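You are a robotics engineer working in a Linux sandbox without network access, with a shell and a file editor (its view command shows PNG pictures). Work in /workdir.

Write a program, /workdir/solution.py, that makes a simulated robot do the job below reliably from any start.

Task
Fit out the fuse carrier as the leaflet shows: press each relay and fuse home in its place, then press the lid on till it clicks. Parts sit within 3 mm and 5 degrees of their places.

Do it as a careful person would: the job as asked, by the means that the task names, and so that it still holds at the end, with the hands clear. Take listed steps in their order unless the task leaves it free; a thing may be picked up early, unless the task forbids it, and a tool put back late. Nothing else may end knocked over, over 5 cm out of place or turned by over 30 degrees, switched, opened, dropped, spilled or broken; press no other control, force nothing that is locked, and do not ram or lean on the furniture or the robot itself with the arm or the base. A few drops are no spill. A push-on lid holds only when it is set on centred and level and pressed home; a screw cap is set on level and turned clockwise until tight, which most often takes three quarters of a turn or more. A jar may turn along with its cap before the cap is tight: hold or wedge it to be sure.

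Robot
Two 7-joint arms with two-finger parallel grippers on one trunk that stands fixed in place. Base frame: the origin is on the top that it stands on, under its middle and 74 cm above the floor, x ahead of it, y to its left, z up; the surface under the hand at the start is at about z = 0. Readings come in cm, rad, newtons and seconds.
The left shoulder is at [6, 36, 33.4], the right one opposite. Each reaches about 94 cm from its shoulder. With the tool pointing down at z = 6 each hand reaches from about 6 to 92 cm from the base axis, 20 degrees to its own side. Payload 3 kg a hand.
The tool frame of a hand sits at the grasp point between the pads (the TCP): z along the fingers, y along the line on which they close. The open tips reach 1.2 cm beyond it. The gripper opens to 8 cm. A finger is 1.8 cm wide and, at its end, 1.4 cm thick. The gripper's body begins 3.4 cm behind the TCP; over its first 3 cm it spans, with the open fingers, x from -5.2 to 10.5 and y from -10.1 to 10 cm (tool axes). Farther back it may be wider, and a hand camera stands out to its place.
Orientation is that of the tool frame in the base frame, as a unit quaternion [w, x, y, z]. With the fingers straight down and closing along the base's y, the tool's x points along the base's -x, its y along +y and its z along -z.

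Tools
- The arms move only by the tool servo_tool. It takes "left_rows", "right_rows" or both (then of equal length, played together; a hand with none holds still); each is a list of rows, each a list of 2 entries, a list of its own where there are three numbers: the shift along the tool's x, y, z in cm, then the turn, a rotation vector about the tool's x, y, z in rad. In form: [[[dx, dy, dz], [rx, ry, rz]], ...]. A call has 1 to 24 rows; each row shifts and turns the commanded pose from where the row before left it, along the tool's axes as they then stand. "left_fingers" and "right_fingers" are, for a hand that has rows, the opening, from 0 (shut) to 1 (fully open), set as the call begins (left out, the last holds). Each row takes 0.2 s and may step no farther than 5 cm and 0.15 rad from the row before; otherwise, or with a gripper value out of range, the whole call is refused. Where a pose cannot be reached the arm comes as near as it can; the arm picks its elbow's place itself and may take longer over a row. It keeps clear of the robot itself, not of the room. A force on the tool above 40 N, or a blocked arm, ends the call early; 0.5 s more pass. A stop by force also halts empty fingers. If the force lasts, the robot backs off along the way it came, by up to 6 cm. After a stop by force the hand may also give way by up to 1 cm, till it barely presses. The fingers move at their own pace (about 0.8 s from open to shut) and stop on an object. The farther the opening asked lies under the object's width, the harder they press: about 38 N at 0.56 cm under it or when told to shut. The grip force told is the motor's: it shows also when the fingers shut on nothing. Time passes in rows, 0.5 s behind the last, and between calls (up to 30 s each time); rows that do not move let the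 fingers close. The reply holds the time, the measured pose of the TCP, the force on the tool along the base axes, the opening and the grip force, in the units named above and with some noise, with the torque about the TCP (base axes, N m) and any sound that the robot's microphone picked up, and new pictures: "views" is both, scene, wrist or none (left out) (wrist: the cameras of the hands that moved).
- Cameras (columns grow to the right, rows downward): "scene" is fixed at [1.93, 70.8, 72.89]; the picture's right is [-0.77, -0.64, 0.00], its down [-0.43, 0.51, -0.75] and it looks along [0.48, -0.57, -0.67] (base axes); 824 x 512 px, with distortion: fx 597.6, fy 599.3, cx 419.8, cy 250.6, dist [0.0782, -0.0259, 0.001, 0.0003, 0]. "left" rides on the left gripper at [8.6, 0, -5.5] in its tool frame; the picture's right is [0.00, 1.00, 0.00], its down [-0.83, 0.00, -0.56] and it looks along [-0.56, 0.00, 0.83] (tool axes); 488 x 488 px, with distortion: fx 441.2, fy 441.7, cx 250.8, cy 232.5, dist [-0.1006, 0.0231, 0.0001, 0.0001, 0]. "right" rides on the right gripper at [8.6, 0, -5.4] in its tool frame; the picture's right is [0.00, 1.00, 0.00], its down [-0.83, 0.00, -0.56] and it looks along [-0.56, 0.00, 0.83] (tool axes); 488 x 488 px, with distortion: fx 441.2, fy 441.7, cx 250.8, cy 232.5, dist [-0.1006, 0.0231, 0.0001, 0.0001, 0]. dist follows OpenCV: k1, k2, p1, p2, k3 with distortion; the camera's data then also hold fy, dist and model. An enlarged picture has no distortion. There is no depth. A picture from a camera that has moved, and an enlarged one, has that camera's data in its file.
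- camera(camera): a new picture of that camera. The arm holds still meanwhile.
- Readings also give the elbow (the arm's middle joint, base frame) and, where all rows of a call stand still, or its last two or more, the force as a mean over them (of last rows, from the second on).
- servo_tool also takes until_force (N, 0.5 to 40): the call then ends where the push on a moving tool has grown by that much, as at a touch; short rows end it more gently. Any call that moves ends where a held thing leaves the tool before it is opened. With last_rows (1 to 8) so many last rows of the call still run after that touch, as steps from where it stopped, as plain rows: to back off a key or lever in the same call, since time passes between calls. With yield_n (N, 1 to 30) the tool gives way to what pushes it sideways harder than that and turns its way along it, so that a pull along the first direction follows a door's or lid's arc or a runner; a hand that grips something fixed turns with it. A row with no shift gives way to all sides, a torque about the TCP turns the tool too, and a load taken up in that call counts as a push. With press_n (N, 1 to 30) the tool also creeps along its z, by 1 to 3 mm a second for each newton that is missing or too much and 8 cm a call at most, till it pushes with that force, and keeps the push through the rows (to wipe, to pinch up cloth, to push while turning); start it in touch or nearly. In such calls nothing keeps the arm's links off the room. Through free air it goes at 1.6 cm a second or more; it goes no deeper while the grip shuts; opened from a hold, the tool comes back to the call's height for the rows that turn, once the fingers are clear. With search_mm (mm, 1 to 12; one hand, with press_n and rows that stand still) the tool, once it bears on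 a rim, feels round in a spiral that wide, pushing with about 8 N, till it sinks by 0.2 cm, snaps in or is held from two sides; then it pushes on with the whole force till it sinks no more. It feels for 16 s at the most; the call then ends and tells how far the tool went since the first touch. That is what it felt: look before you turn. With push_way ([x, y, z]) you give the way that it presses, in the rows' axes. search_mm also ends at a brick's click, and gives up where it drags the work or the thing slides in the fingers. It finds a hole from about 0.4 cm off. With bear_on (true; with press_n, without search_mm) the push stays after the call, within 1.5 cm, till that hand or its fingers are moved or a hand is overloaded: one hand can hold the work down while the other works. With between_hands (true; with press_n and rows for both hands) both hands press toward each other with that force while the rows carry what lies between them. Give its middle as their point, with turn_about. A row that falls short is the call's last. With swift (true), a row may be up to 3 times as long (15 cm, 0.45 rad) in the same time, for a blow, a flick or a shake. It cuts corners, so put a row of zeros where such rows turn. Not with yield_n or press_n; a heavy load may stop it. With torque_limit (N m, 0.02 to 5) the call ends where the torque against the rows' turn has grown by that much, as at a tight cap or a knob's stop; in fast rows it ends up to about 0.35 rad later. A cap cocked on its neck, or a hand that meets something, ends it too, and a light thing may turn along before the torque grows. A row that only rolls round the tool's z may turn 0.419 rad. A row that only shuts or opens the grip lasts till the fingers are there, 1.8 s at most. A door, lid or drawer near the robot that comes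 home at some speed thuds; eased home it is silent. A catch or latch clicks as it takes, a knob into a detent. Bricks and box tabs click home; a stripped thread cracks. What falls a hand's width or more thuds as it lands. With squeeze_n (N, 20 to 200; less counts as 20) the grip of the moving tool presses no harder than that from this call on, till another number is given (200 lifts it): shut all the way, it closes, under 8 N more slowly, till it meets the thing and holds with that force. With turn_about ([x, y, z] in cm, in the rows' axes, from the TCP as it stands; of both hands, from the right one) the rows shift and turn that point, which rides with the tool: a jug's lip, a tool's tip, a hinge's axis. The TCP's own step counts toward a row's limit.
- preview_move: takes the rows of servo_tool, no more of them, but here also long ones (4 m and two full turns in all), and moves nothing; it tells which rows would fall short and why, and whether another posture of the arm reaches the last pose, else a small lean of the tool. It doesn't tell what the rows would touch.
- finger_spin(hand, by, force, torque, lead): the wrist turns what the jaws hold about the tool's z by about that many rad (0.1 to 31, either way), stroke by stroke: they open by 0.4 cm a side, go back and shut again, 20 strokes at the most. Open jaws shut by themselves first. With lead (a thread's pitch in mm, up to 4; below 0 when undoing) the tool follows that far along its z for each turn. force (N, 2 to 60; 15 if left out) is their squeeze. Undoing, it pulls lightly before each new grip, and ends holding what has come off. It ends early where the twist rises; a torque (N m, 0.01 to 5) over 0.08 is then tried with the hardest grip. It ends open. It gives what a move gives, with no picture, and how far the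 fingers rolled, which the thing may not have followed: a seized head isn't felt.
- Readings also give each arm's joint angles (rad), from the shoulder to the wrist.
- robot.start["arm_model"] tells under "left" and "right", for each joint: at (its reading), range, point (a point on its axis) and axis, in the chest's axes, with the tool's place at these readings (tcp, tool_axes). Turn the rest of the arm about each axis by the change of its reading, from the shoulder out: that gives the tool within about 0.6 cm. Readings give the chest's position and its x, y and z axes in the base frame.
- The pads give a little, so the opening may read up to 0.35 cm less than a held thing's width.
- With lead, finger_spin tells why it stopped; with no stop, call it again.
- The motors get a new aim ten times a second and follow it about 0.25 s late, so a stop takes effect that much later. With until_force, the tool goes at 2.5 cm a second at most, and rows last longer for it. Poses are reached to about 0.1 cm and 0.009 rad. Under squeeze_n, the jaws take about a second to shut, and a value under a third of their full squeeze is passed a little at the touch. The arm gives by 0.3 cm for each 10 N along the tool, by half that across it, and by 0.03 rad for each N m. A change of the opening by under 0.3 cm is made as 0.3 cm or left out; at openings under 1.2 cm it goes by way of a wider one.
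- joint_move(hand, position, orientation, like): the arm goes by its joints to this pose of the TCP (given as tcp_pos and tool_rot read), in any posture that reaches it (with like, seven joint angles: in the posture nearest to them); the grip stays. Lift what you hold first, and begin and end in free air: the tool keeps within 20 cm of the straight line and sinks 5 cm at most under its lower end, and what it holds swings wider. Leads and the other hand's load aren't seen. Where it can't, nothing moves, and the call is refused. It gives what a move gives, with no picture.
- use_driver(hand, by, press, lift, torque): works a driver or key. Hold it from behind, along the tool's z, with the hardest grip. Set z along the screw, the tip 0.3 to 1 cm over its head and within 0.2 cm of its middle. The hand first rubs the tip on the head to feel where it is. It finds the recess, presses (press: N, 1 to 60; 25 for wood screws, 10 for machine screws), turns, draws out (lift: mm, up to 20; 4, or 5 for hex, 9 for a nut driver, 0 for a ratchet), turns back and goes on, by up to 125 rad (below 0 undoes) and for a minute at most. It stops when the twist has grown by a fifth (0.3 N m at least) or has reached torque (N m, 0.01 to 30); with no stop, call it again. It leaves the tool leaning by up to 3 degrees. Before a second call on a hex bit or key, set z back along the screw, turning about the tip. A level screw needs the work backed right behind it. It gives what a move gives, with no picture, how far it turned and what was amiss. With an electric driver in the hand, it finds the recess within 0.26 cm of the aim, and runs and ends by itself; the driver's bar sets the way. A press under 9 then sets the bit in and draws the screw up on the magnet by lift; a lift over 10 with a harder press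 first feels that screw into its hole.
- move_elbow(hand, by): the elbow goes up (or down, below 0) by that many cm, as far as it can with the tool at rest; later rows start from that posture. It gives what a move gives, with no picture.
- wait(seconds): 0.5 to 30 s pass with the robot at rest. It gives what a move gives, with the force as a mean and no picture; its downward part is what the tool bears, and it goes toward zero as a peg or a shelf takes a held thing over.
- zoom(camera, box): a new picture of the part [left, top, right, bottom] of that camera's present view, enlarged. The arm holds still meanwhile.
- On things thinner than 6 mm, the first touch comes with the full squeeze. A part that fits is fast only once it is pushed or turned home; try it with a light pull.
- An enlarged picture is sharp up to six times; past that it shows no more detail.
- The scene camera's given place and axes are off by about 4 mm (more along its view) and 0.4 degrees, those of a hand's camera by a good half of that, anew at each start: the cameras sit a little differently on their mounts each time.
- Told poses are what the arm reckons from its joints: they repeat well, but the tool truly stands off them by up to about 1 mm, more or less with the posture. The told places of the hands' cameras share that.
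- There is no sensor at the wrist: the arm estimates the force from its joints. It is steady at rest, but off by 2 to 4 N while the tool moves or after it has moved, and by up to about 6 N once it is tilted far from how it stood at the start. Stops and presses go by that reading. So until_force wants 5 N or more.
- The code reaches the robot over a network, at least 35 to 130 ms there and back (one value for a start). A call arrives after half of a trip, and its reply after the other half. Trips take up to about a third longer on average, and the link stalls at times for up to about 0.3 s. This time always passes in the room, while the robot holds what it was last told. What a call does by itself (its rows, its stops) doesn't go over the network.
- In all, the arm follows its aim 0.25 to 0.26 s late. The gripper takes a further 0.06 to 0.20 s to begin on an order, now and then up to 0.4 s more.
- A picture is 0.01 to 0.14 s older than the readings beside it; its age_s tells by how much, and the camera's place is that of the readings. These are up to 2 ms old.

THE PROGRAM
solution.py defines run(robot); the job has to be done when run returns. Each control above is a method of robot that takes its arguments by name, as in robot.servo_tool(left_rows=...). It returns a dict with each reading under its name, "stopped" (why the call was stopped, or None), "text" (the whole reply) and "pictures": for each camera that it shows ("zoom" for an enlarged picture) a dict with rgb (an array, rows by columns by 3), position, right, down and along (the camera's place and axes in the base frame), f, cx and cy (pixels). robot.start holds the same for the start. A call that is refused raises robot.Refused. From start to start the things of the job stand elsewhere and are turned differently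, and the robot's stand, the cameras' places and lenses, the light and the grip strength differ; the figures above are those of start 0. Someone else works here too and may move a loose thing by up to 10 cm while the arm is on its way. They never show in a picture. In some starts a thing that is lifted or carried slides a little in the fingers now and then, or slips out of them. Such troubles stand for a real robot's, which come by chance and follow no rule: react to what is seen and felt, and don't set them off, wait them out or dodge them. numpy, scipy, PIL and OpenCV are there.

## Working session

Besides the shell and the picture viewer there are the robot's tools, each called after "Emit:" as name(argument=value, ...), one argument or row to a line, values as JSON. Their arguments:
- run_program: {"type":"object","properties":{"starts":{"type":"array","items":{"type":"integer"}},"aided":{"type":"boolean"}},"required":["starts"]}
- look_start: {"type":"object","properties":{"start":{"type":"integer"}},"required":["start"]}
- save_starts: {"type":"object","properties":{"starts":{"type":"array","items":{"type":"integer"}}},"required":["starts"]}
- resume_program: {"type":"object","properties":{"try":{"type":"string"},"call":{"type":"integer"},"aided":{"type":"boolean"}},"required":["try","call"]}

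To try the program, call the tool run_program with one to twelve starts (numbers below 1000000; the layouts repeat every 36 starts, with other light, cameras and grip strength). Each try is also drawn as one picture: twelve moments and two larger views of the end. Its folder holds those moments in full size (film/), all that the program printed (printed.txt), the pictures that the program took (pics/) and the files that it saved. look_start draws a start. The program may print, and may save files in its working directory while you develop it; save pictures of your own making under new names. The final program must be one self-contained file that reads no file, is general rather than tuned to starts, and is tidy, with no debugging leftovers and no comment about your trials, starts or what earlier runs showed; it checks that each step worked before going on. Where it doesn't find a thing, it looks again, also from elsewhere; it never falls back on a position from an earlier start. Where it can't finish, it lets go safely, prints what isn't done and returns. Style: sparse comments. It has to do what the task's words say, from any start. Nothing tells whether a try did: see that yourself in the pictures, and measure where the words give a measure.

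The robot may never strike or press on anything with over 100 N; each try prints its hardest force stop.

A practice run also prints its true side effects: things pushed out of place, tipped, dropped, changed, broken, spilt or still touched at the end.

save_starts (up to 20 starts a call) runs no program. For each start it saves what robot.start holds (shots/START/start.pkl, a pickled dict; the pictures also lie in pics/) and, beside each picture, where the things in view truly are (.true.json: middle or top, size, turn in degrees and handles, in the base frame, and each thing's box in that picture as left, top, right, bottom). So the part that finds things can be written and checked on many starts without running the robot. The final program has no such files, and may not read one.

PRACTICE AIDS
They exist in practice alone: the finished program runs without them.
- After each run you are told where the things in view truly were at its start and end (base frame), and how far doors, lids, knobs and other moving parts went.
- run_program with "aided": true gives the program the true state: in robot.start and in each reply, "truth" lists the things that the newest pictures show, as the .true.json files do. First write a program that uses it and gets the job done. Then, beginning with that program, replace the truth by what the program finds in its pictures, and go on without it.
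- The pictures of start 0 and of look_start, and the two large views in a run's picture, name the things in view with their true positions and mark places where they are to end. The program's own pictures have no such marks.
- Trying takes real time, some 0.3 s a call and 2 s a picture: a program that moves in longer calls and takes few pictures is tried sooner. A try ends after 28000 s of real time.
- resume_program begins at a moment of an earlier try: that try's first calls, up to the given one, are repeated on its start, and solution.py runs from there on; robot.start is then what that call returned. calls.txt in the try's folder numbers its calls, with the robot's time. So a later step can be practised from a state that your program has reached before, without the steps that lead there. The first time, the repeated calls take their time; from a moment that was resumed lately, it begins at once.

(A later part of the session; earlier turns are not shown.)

View /workdir/tmp/a.png

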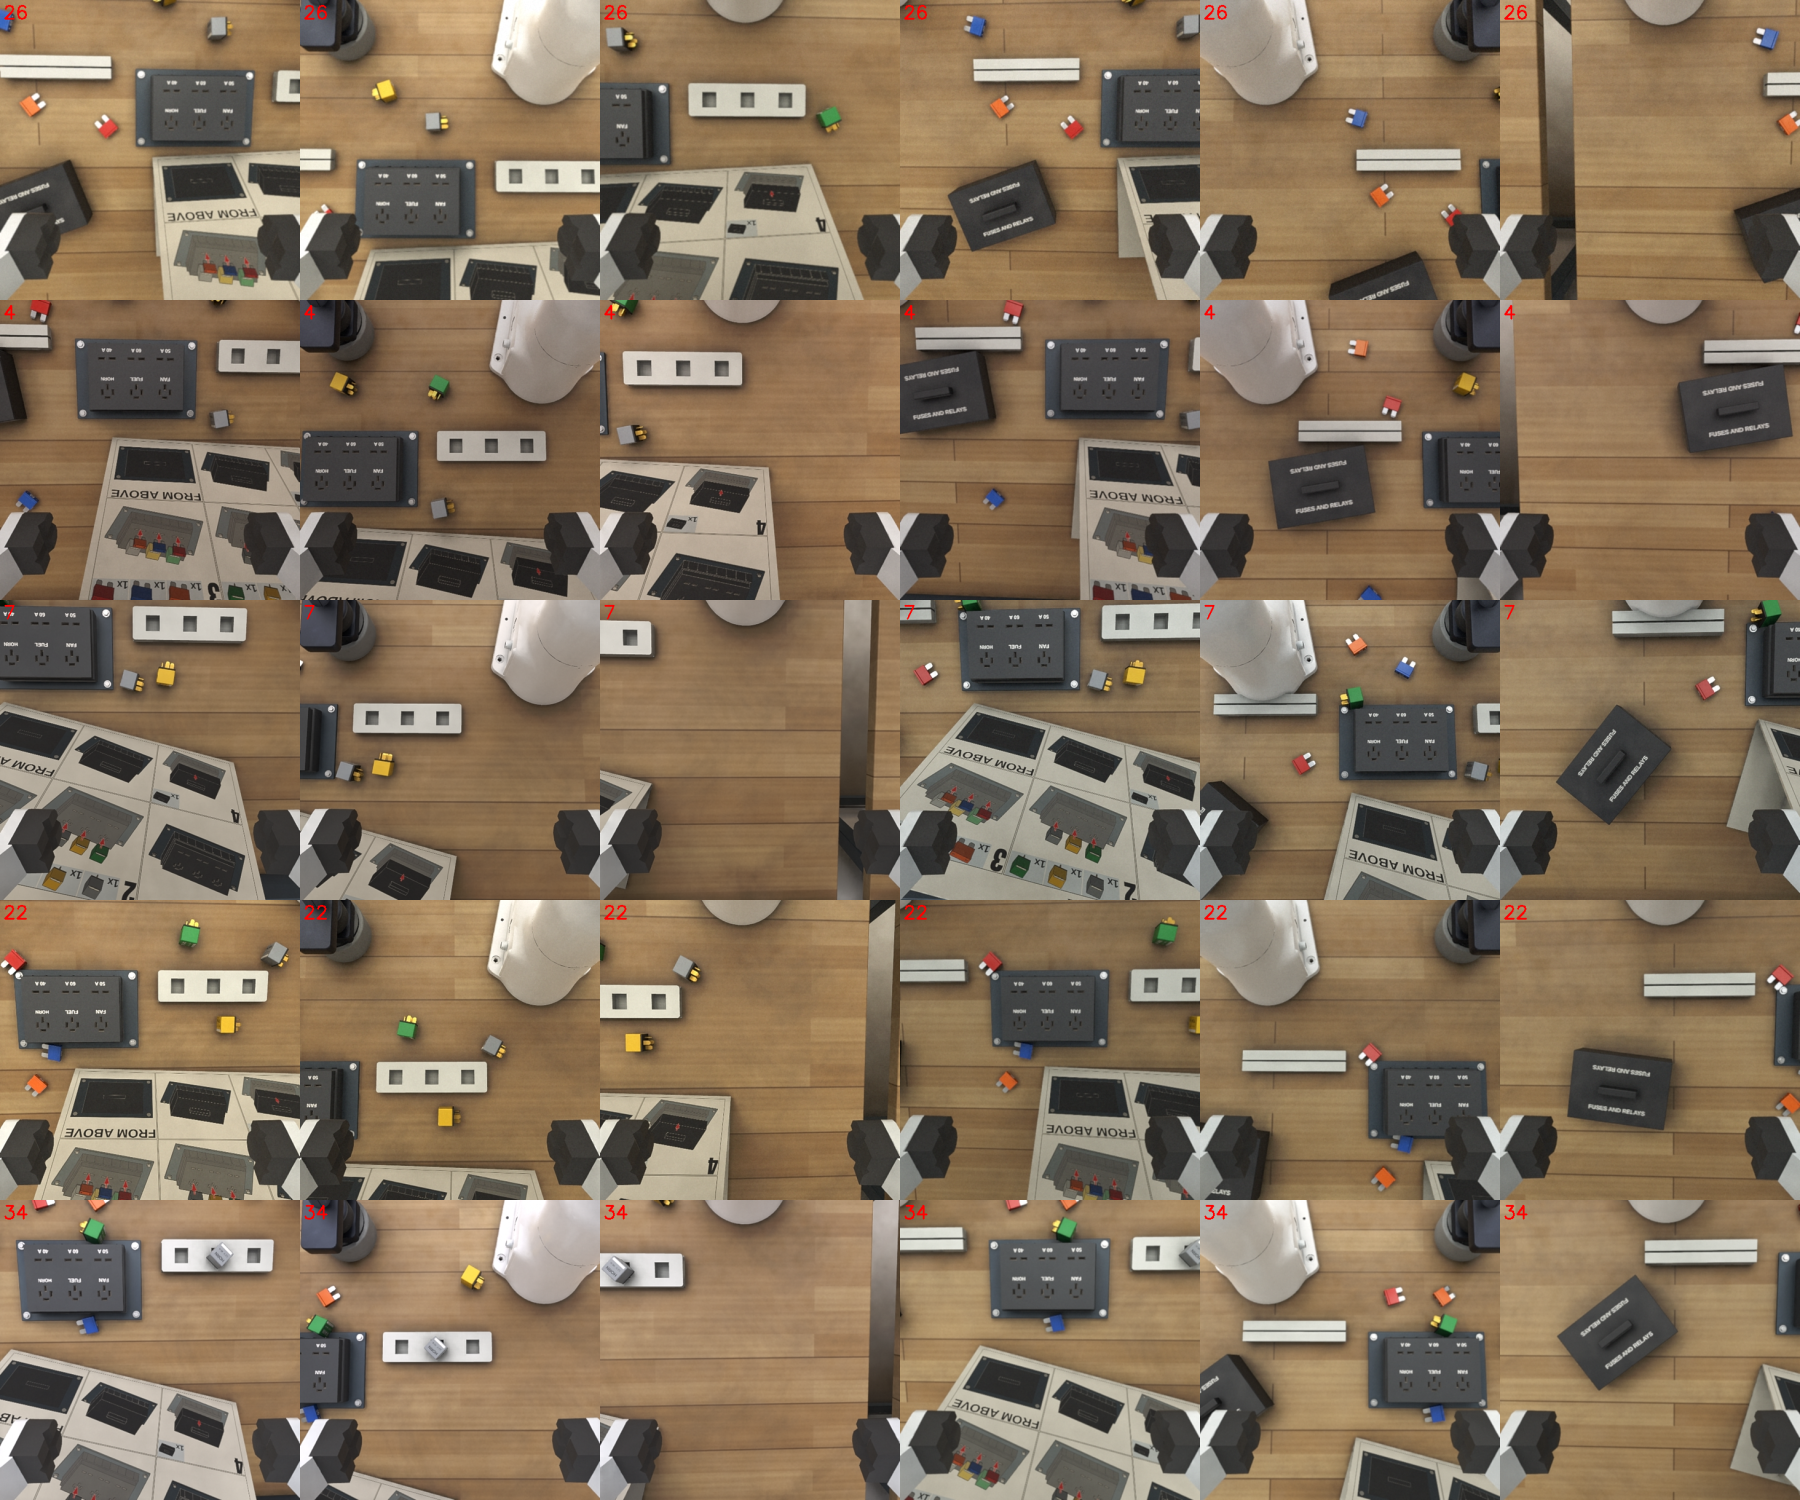

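```bash
cd /workdir && ls -la . dev tmp runs | head -120 && cat dev/lib0.py && cat dev/data.py && cat dev/e6.py
```

```text
.:
total 44
drwxr-xr-x  8 agent agent 4096 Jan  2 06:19 .
drwxr-xr-x 22 root  root  4096 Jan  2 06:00 ..
drwxr-xr-x  2 agent agent 4096 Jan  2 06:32 dev
drwxr-xr-x  2 agent agent 4096 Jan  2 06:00 pics
drwxr-xr-x 44 agent agent 4096 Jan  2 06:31 runs
drwxr-xr-x 38 agent agent 4096 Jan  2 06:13 shots
-rw-r--r--  1 agent agent 6881 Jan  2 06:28 solution.py
drwxr-xr-x  3 agent agent 4096 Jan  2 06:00 start0
drwxr-xr-x  2 agent agent 4096 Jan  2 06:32 tmp

dev:
total 44
drwxr-xr-x 2 agent agent 4096 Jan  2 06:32 .
drwxr-xr-x 8 agent agent 4096 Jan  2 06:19 ..
-rw-r--r-- 1 agent agent  714 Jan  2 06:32 data.py
-rw-r--r-- 1 agent agent  782 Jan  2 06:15 e1.py
-rw-r--r-- 1 agent agent 1190 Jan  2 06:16 e2.py
-rw-r--r-- 1 agent agent 1108 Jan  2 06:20 e3.py
-rw-r--r-- 1 agent agent 1633 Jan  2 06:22 e4.py
-rw-r--r-- 1 agent agent 1707 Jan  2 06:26 e5.py
-rw-r--r-- 1 agent agent 1307 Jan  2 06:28 e6.py
-rw-r--r-- 1 agent agent 5568 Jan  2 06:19 lib0.py

runs:
total 176
drwxr-xr-x 44 agent agent 4096 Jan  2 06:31 .
drwxr-xr-x  8 agent agent 4096 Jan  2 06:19 ..
drwxr-xr-x  3 agent agent 4096 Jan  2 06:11 002_start1
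drwxr-xr-x  4 agent agent 4096 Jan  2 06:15 004_start0
drwxr-xr-x  4 agent agent 4096 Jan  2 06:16 005_start0
drwxr-xr-x  4 agent agent 4096 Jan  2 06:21 006_start15
drwxr-xr-x  4 agent agent 4096 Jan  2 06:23 007_start0
drwxr-xr-x  4 agent agent 4096 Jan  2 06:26 008_start0
drwxr-xr-x  4 agent agent 4096 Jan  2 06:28 009_start0
drwxr-xr-x  4 agent agent 4096 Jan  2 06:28 009_start1
drwxr-xr-x  4 agent agent 4096 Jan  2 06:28 009_start2
drwxr-xr-x  4 agent agent 4096 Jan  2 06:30 010_start10
drwxr-xr-x  4 agent agent 4096 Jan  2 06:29 010_start11
drwxr-xr-x  4 agent agent 4096 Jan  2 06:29 010_start12
drwxr-xr-x  4 agent agent 4096 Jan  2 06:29 010_start13
drwxr-xr-x  4 agent agent 4096 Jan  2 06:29 010_start3
drwxr-xr-x  4 agent agent 4096 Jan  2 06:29 010_start4
drwxr-xr-x  4 agent agent 4096 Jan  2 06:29 010_start5
drwxr-xr-x  4 agent agent 4096 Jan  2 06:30 010_start6
drwxr-xr-x  4 agent agent 4096 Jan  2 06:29 010_start7
drwxr-xr-x  4 agent agent 4096 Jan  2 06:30 010_start8
drwxr-xr-x  4 agent agent 4096 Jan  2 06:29 010_start9
drwxr-xr-x  4 agent agent 4096 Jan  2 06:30 011_start14
drwxr-xr-x  4 agent agent 4096 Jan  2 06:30 011_start15
drwxr-xr-x  4 agent agent 4096 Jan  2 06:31 011_start16
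drwxr-xr-x  4 agent agent 4096 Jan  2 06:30 011_start17
drwxr-xr-x  4 agent agent 4096 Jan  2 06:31 011_start18
drwxr-xr-x  4 agent agent 4096 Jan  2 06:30 011_start19
drwxr-xr-x  4 agent agent 4096 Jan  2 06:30 011_start20
drwxr-xr-x  4 agent agent 4096 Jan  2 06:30 011_start21
drwxr-xr-x  4 agent agent 4096 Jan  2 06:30 011_start22
drwxr-xr-x  4 agent agent 4096 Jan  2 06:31 011_start23
drwxr-xr-x  4 agent agent 4096 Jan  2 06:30 011_start24
drwxr-xr-x  4 agent agent 4096 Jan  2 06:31 012_start25
drwxr-xr-x  4 agent agent 4096 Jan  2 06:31 012_start26
drwxr-xr-x  4 agent agent 4096 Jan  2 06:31 012_start27
drwxr-xr-x  4 agent agent 4096 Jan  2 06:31 012_start28
drwxr-xr-x  4 agent agent 4096 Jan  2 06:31 012_start29
drwxr-xr-x  4 agent agent 4096 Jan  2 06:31 012_start30
drwxr-xr-x  4 agent agent 4096 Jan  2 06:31 012_start31
drwxr-xr-x  4 agent agent 4096 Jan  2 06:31 012_start32
drwxr-xr-x  4 agent agent 4096 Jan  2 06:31 012_start33
drwxr-xr-x  4 agent agent 4096 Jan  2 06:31 012_start34
drwxr-xr-x  4 agent agent 4096 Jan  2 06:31 012_start35

tmp:
total 27160
drwxr-xr-x 2 agent agent    4096 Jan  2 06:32 .
drwxr-xr-x 8 agent agent    4096 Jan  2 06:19 ..
-rw-r--r-- 1 agent agent     293 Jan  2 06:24 E0.pkl
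-rw-r--r-- 1 agent agent 3687722 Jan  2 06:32 a.png
-rw-r--r-- 1 agent agent 1914362 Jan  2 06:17 b.png
-rw-r--r-- 1 agent agent    2805 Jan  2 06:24 ba.py
-rw-r--r-- 1 agent agent     806 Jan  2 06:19 k.py
-rw-r--r-- 1 agent agent     447 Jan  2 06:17 lg.py
-rw-r--r-- 1 agent agent 3652152 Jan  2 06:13 m0.png
-rw-r--r-- 1 agent agent 3681598 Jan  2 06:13 m1.png
-rw-r--r-- 1 agent agent 3687020 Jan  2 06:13 m2.png
-rw-r--r-- 1 agent agent 3761155 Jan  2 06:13 m3.png
-rw-r--r-- 1 agent agent 3714319 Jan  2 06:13 m4.png
-rw-r--r-- 1 agent agent 3651705 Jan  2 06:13 m5.png
-rw-r--r-- 1 agent agent     622 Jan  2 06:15 mo.py
-rw-r--r-- 1 agent agent     794 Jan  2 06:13 mont.py
-rw-r--r-- 1 agent agent     369 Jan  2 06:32 ov.py
-rw-r--r-- 1 agent agent    1138 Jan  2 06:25 tri.py
-rw-r--r-- 1 agent agent     951 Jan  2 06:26 tri2.py
import numpy as np, pickle
from scipy.spatial.transform import Rotation as Rot
np.set_printoptions(precision=3, suppress=True, linewidth=160)
def quat_R(q): return Rot.from_quat([q[1],q[2],q[3],q[0]]).as_matrix()
def R_quat(R):
    q=Rot.from_matrix(R).as_quat(); return [float(q[3]),float(q[0]),float(q[1]),float(q[2])]
def rv(v): return Rot.from_rotvec(v).as_matrix()
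def logR(R): return Rot.from_matrix(R).as_rotvec()
DOWN=np.diag([-1.,1,-1])
def down(yaw=0,pitch=0,roll=0):
    return rv([0,0,np.radians(yaw)])@DOWN@rv([0,np.radians(pitch),0])@rv([np.radians(roll),0,0])
class Bot:
    def __init__(s,robot):
        s.r=robot; s.last=dict(robot.start); s.log=[]
    def upd(s,o):
        s.last.update(o); return o
    def pose(s,h): return np.array(s.last[h+'_tcp_pos'],float),quat_R(s.last[h+'_tool_rot'])
    def rows(s,h,p,R,step=4.,turn=.14,frm=None):
        p0,R0=frm or s.pose(h)
        w=logR(R0.T@R); n=max(1,int(np.ceil(max(np.linalg.norm(p-p0)/step,np.linalg.norm(w)/turn))))
        out=[]
        for i in range(n):
            Ri=R0@rv(w*i/n)
            out.append([(Ri.T@(p-p0)/n).tolist(),(w/n).tolist()])
        return out
    def move(s,h,p,R=None,step=4.,turn=.14,fingers=None,**kw):
        p=np.array(p,float)
        if R is None: R=s.pose(h)[1]
        rows=s.rows(h,p,R,step,turn)
        for i in range(0,len(rows),24):
            a={h+'_rows':rows[i:i+24]}
            if fingers is not None: a[h+'_fingers']=fingers
            o=s.upd(s.r.servo_tool(**a,**kw))
            if o['stopped']: print('STOP',o['stopped']); break
        pp,RR=s.pose(h)
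        print(h,'at',pp,'err',pp-p,'rot',np.degrees(logR(RR@R.T)),'q',np.array(s.last[h+'_joint angles']),'F',s.last[h+'_force'],'gap',s.last[h+'_finger_gap'],'t',s.last['time_s'])
        return o
    def grip(s,h,g,**kw):
        o=s.upd(s.r.servo_tool(**{h+'_rows':[[[0,0,0],[0,0,0]]],h+'_fingers':g},**kw))
        print(h,'gap',o[h+'_finger_gap'],o[h+'_finger_force'])
        return o
    def pic(s,c,tag='',box=None):
        o=s.r.zoom(camera=c,box=box) if box else s.r.camera(camera=c)
        s.upd(o)
        p=o['pictures']['zoom' if box else c]
        s.log.append(dict(tag=tag,cam=c,pic=p,state={k:v for k,v in s.last.items() if k not in('pictures','arm_model')}))
        return p
    def save(s): pickle.dump(s.log,open('log.pkl','wb'))
CAM_P=np.array([8.6,0,-5.5]); CAM_R=np.array([[0,1,0],[-.8272,0,-.5619],[-.5619,0,.8272]]).T
def cam_pose(c,target,up):
    """tool pose that puts the camera at c looking at target, picture's up toward up"""
    c=np.array(c,float); a=np.array(target,float)-c; a/=np.linalg.norm(a)
    r=np.cross(a,np.array(up,float)); r/=np.linalg.norm(r); d=np.cross(a,r)
    R=np.c_[r,d,a]@CAM_R.T
    R=Rot.from_matrix(R).as_matrix()
    return c-R@CAM_P,R
def proj(p,X):
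    d=np.array(X,float)-p['position']
    x,y,z=d@p['right'],d@p['down'],d@p['along']; x,y=x/z,y/z
    if 'dist' in p:
        k=p['dist']; r=x*x+y*y; g=1+k[0]*r+k[1]*r*r
        x,y=x*g+2*k[2]*x*y+k[3]*(r+2*x*x),y*g+k[2]*(r+2*y*y)+2*k[3]*x*y
    return np.stack([p['f']*x+p['cx'],p.get('fy',p['f'])*y+p['cy']],-1)
def zoom_at(b,h,X,half,tag):
    p=b.pic(h,tag+'_full'); u=proj(p,X); d=np.linalg.norm(np.array(X)-p['position']); w=p['f']*half/d
    return b.pic(h,tag,[int(u[0]-w),int(u[1]-w),int(u[0]+w),int(u[1]+w)])
class Kin:
    def __init__(s,start,h):
        m=start['arm_model'][h]; c=np.array(start['chest position'],float)
        s.q0=np.array(m['at']); s.lo,s.hi=np.array(m['range']).T
        s.pt=np.array(m['point'])+c; s.ax=np.array(m['axis']); s.ax/=np.linalg.norm(s.ax,axis=1)[:,None]
        s.p=np.array(m['tcp'])+c; s.R=Rot.from_matrix(np.array(m['tool_axes']).T).as_matrix()
    def fk(s,q):
        R=np.eye(3); t=np.zeros(3); P=[];A=[]
        Rs=Rot.from_rotvec(s.ax*(q-s.q0)[:,None]).as_matrix()
        for i in range(7):
            P.append(R@s.pt[i]+t); A.append(R@s.ax[i])
            t=t+R@(s.pt[i]-Rs[i]@s.pt[i]); R=R@Rs[i]
        return R@s.p+t,R@s.R,np.array(P),np.array(A)
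    def ik(s,p,R,q,m=.12,n=80):
        q=np.array(q,float); mid=(s.lo+s.hi)/2; hw=(s.hi-s.lo)/2
        for it in range(n):
            pp,RR,P,A=s.fk(q)
            e=np.r_[(p-pp)/30,logR(R@RR.T)]
            J=np.r_[np.cross(A,pp-P).T/30,A.T]
            Ji=J.T@np.linalg.inv(J@J.T+1e-3*np.eye(6))
            u=(q-mid)/hw
            dq=Ji@e
            if it<n-12: dq+=(np.eye(7)-Ji@J)@(-.6*u**5-.05*u)
            q=np.clip(q+dq/max(1,abs(dq).max()/.4),s.lo+m,s.hi-m)
        return (q if np.linalg.norm(e)<2e-3 else None)
    def best(s,p,R,tries=12):
        rng=np.random.default_rng(0); out=[]
        for i in range(tries):
            q=np.array([0,0,0,2.2,0,1.1,0])+rng.uniform(-1,1,7)*[1,.5,1,.3,1,.5,2.5]*(i>0)
            q=s.ik(np.array(p,float),R,q)
            if q is not None:
                u=(q-(s.lo+s.hi)/2)/((s.hi-s.lo)/2); out.append(((u**4).sum()+.3*u[[0,2]]@u[[0,2]],q))
        return min(out,key=lambda x:x[0])[1] if out else None
def jmove(b,h,p,R,q=None):
    k=Kin(b.r.start,h); p=np.array(p,float)
    if q is None: q=k.best(p,R)
    t=b.last['time_s']
    try:
        o=b.upd(b.r.joint_move(hand=h,position=p.tolist(),orientation=R_quat(R),**({'like':q.tolist()} if q is not None else {})))
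    except b.r.Refused as e:
        print('REFUSED',e); return None
    pp,RR=b.pose(h); qq=np.array(b.last[h+'_joint angles'])
    print('jm',h,p,'err',pp-p,np.degrees(logR(RR@R.T)),'q',qq,'dq',None if q is None else abs(qq-q).max().round(3),'fkerr',k.fk(qq)[0]-pp,'dt',round(b.last['time_s']-t,1),o['stopped'])
    return o
import glob,json,cv2,numpy as np,pickle
def load(s):
    d=[g for g in glob.glob(f'/workdir/runs/0??_start{s}') if g.split('/')[-1][:3] in('009','010','011','012')][0]
    j=json.load(open(d+'/tags.json')); fs=sorted(glob.glob(d+'/pics/*_zoom.png')); assert len(fs)==len(j['tags'])
    for t,f in zip(j['tags'],fs):
        p={k:(np.array(v) if isinstance(v,list) else v) for k,v in json.load(open(f[:-3]+'json')).items()}
        p['rgb']=cv2.imread(f)[:,:,::-1].copy(); t['pic']=p
    T=j['truth']
    for x in json.load(open(f'/workdir/shots/{s}/pics/000_scene.true.json'))['things']: T.setdefault(x['name'],x)
    return j['tags'],T
def start(s): return pickle.load(open(f'/workdir/shots/{s}/start.pkl','rb'))
import json
def run(robot):
    b=Bot(robot); tags=[]; T={}
    rows={h+'_rows':[[[0,0,-(40-b.pose(h)[0][2])/4],[0,0,0]]]*4 for h in('left','right')}
    b.upd(robot.servo_tool(**rows))
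    def pic(h,tag,box):
        o=robot.zoom(camera=h,box=box); p=o['pictures']['zoom']
        for t in o['truth']: T[t['name']]=t
        tags.append(dict(tag=tag,cam=h,R=b.last[h+'_tool_rot'],p=b.last[h+'_tcp_pos'],gap=b.last[h+'_finger_gap'],names=[t['name'] for t in o['truth']]))
        return p,o['truth']
    for h,o,s in (('left','right',1),('right','left',-1)):
        jmove(b,o,[30,-s*66,42],down(-s*50))
        for c,t in (([30,4,46],[36,6,0]),([24,20,46],[20,20,0]),([30,36,44],[33,38,0])):
            c=np.array(c)*[1,s,1]; t=np.array(t)*[1,s,1]
            jmove(b,h,*cam_pose(c,t,[-1,0,0]))
            p,tr=pic(h,'full',[0,0,488,488])
            p=dict(p,dist=robot.start['pictures'][h]['dist'],**{k:robot.start['pictures'][h][k] for k in('f','cx','cy')})
            for x in tr:
                if 'relay' in x['name'] or 'maxi' in x['name']:
                    u=proj(p,x['centre']); w=42
                    if w<u[0]<488-w and w<u[1]<488-w:
                        pic(h,x['name'],[int(u[0]-w),int(u[1]-w),int(u[0]+w),int(u[1]+w)])
    json.dump(dict(tags=tags,truth=T),open('tags.json','w'))
```

View /workdir/start0/pics/000_scene.png

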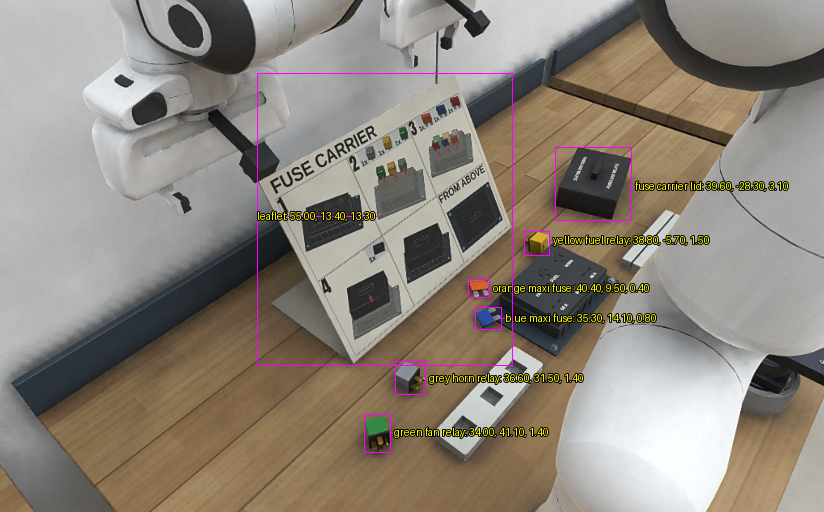

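```bash
cd /workdir && cat shots/0/pics/000_scene.true.json; echo; cat tmp/lg.py tmp/mo.py tmp/ov.py; python tmp/lg.py 007_start0 tmp/a.png 4 400 $(seq 0 15) 2>&1 | tail -20; python tmp/lg.py 005_start0 tmp/b.png 4 400 1 3 5 7 8 9 10 11
```

```text
{"time_s": 0.0, "things": [{"name": "green fan relay", "centre": [34.0, 41.1, 1.4], "size": [2.8, 2.8, 3.7], "yaw": -33.0, "tilt": 90, "foot_top_z": [0.0, 2.8], "box": [364, 415, 390, 452]}, {"name": "yellow fuel relay", "centre": [38.8, -5.7, 1.5], "size": [2.8, 2.8, 3.7], "yaw": 0.0, "tilt": 79, "foot_top_z": [-0.2, 3.3], "box": [524, 231, 549, 255]}, {"name": "grey horn relay", "centre": [36.6, 31.5, 1.4], "size": [2.8, 2.8, 3.7], "yaw": 9.0, "tilt": 90, "foot_top_z": [0.0, 2.8], "box": [395, 361, 425, 394]}, {"name": "blue maxi fuse", "centre": [35.3, 14.1, 0.8], "size": [2.9, 0.9, 3.4], "yaw": 153.0, "tilt": 101, "foot_top_z": [0.0, 1.7], "box": [475, 307, 501, 329]}, {"name": "orange maxi fuse", "centre": [40.4, 9.5, 0.4], "size": [2.9, 0.9, 3.4], "yaw": 52.0, "tilt": 87, "foot_top_z": [-0.1, 0.9], "box": [468, 279, 489, 297]}, {"name": "fuse carrier lid", "centre": [39.6, -28.3, 3.1], "size": [15.8, 11.0, 6.2], "yaw": 106.0, "tilt": 0, "foot_top_z": [0.0, 6.2], "box": [555, 147, 631, 220]}, {"name": "leaflet", "centre": [55.0, 13.4, 13.3], "size": [42.0, 19.3, 26.5], "yaw": -90.0, "tilt": 0, "foot_top_z": [0.0, 26.5], "box": [257, 73, 512, 365]}]}
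import pickle,sys,cv2,numpy as np
sys.path.insert(0,'tmp'); from mo import mont
L=pickle.load(open(sys.argv[1]+'/log.pkl','rb'))
idx=[int(x) for x in sys.argv[5:]] or range(len(L))
ims=[]
for i in idx:
    im=L[i]['pic']['rgb'][:,:,::-1].copy(); cv2.putText(im,f"{i} {L[i]['tag']}",(5,20),0,.6,(0,0,255),2); ims.append(im)
mont(ims,sys.argv[2],int(sys.argv[3]),int(sys.argv[4]))
print([(i,l['tag'],l['pic']['rgb'].shape) for i,l in enumerate(L)])
import cv2,sys,numpy as np
def mont(files,out,cols=3,size=None):
    ims=[cv2.imread(f) if isinstance(f,str) else f for f in files]
    H=max(i.shape[0] for i in ims) if size is None else size
    ims=[cv2.resize(i,(int(i.shape[1]*H/i.shape[0]),H),interpolation=cv2.INTER_AREA) for i in ims]
    W=max(i.shape[1] for i in ims)
    ims=[np.pad(i,((0,0),(0,W-i.shape[1]),(0,0))) for i in ims]
    while len(ims)%cols: ims.append(ims[0]*0)
    cv2.imwrite(out,np.vstack([np.hstack(ims[i:i+cols]) for i in range(0,len(ims),cols)]))
if __name__=='__main__':
    mont(sys.argv[4:],sys.argv[1],int(sys.argv[2]),int(sys.argv[3]))
import sys; sys.path[:0]=['dev','tmp']
from data import *; from mo import mont
ims=[]
for s in map(int,sys.argv[1:]):
    tags,T=load(s)
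    for t in tags:
        if t['tag']=='full':
            im=t['pic']['rgb'][:,:,::-1].copy(); cv2.putText(im,str(s),(5,30),0,1,(0,0,255),2); ims.append(im)
mont(ims,'tmp/a.png',6,300)
print([t['pic'][k] for k in('f','cx','cy')])
Traceback (most recent call last):
  File "/workdir/tmp/lg.py", line 3, in <module>
    L=pickle.load(open(sys.argv[1]+'/log.pkl','rb'))
                  ~~~~^^^^^^^^^^^^^^^^^^^^^^^^^^^^^
FileNotFoundError: [Errno 2] No such file or directory: '007_start0/log.pkl'Traceback (most recent call last):
  File "/workdir/tmp/lg.py", line 3, in <module>
    L=pickle.load(open(sys.argv[1]+'/log.pkl','rb'))
                  ~~~~^^^^^^^^^^^^^^^^^^^^^^^^^^^^^
FileNotFoundError: [Errno 2] No such file or directory: '005_start0/log.pkl'
```

```bash
cd /workdir && python tmp/lg.py runs/007_start0 tmp/a.png 5 400 2>&1 | tail -20; python tmp/lg.py runs/005_start0 tmp/b.png 4 400 1 3 5 7 8 9 10 11
```

```text
[(0, 'carrier', (488, 488, 3)), (1, 'carrier', (488, 488, 3)), (2, 'carrier', (488, 488, 3)), (3, 'carrier', (488, 488, 3)), (4, 'carrier', (488, 488, 3)), (5, 'carrier', (488, 488, 3)), (6, 'carrier', (488, 488, 3)), (7, 'carrier', (488, 488, 3)), (8, 'rack', (488, 488, 3)), (9, 'rack', (488, 488, 3)), (10, 'rack', (488, 488, 3)), (11, 'survey', (488, 488, 3)), (12, 'post', (488, 488, 3)), (13, 'base', (488, 488, 3)), (14, 'leaflet', (488, 488, 3)), (15, 'carrier', (488, 488, 3)), (16, 'carrier', (488, 488, 3)), (17, 'carrier', (488, 488, 3)), (18, 'carrier', (488, 488, 3)), (19, 'carrier', (488, 488, 3)), (20, 'carrier', (488, 488, 3)), (21, 'rack2', (488, 488, 3)), (22, 'rack2', (488, 488, 3)), (23, 'lid', (488, 488, 3)), (24, 'lid', (488, 488, 3)), (25, 'lid', (488, 488, 3)), (26, 'survey', (488, 488, 3)), (27, 'post', (488, 488, 3)), (28, 'base',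 (488, 488, 3)), (29, 'leaflet', (488, 488, 3))]
[(0, 'grey_full', (488, 488, 3)), (1, 'grey', (488, 488, 3)), (2, 'green_full', (488, 488, 3)), (3, 'green', (488, 488, 3)), (4, 'orange_full', (488, 488, 3)), (5, 'orange', (488, 488, 3)), (6, 'yellow_full', (488, 488, 3)), (7, 'yellow', (488, 488, 3)), (8, 'hand_y', (488, 488, 3)), (9, 'hand_y', (488, 488, 3)), (10, 'hand_x', (488, 488, 3)), (11, 'hand_x', (488, 488, 3)), (12, 'hand_x', (488, 488, 3)), (13, 'post', (488, 488, 3)), (14, '', (512, 824, 3))]
```

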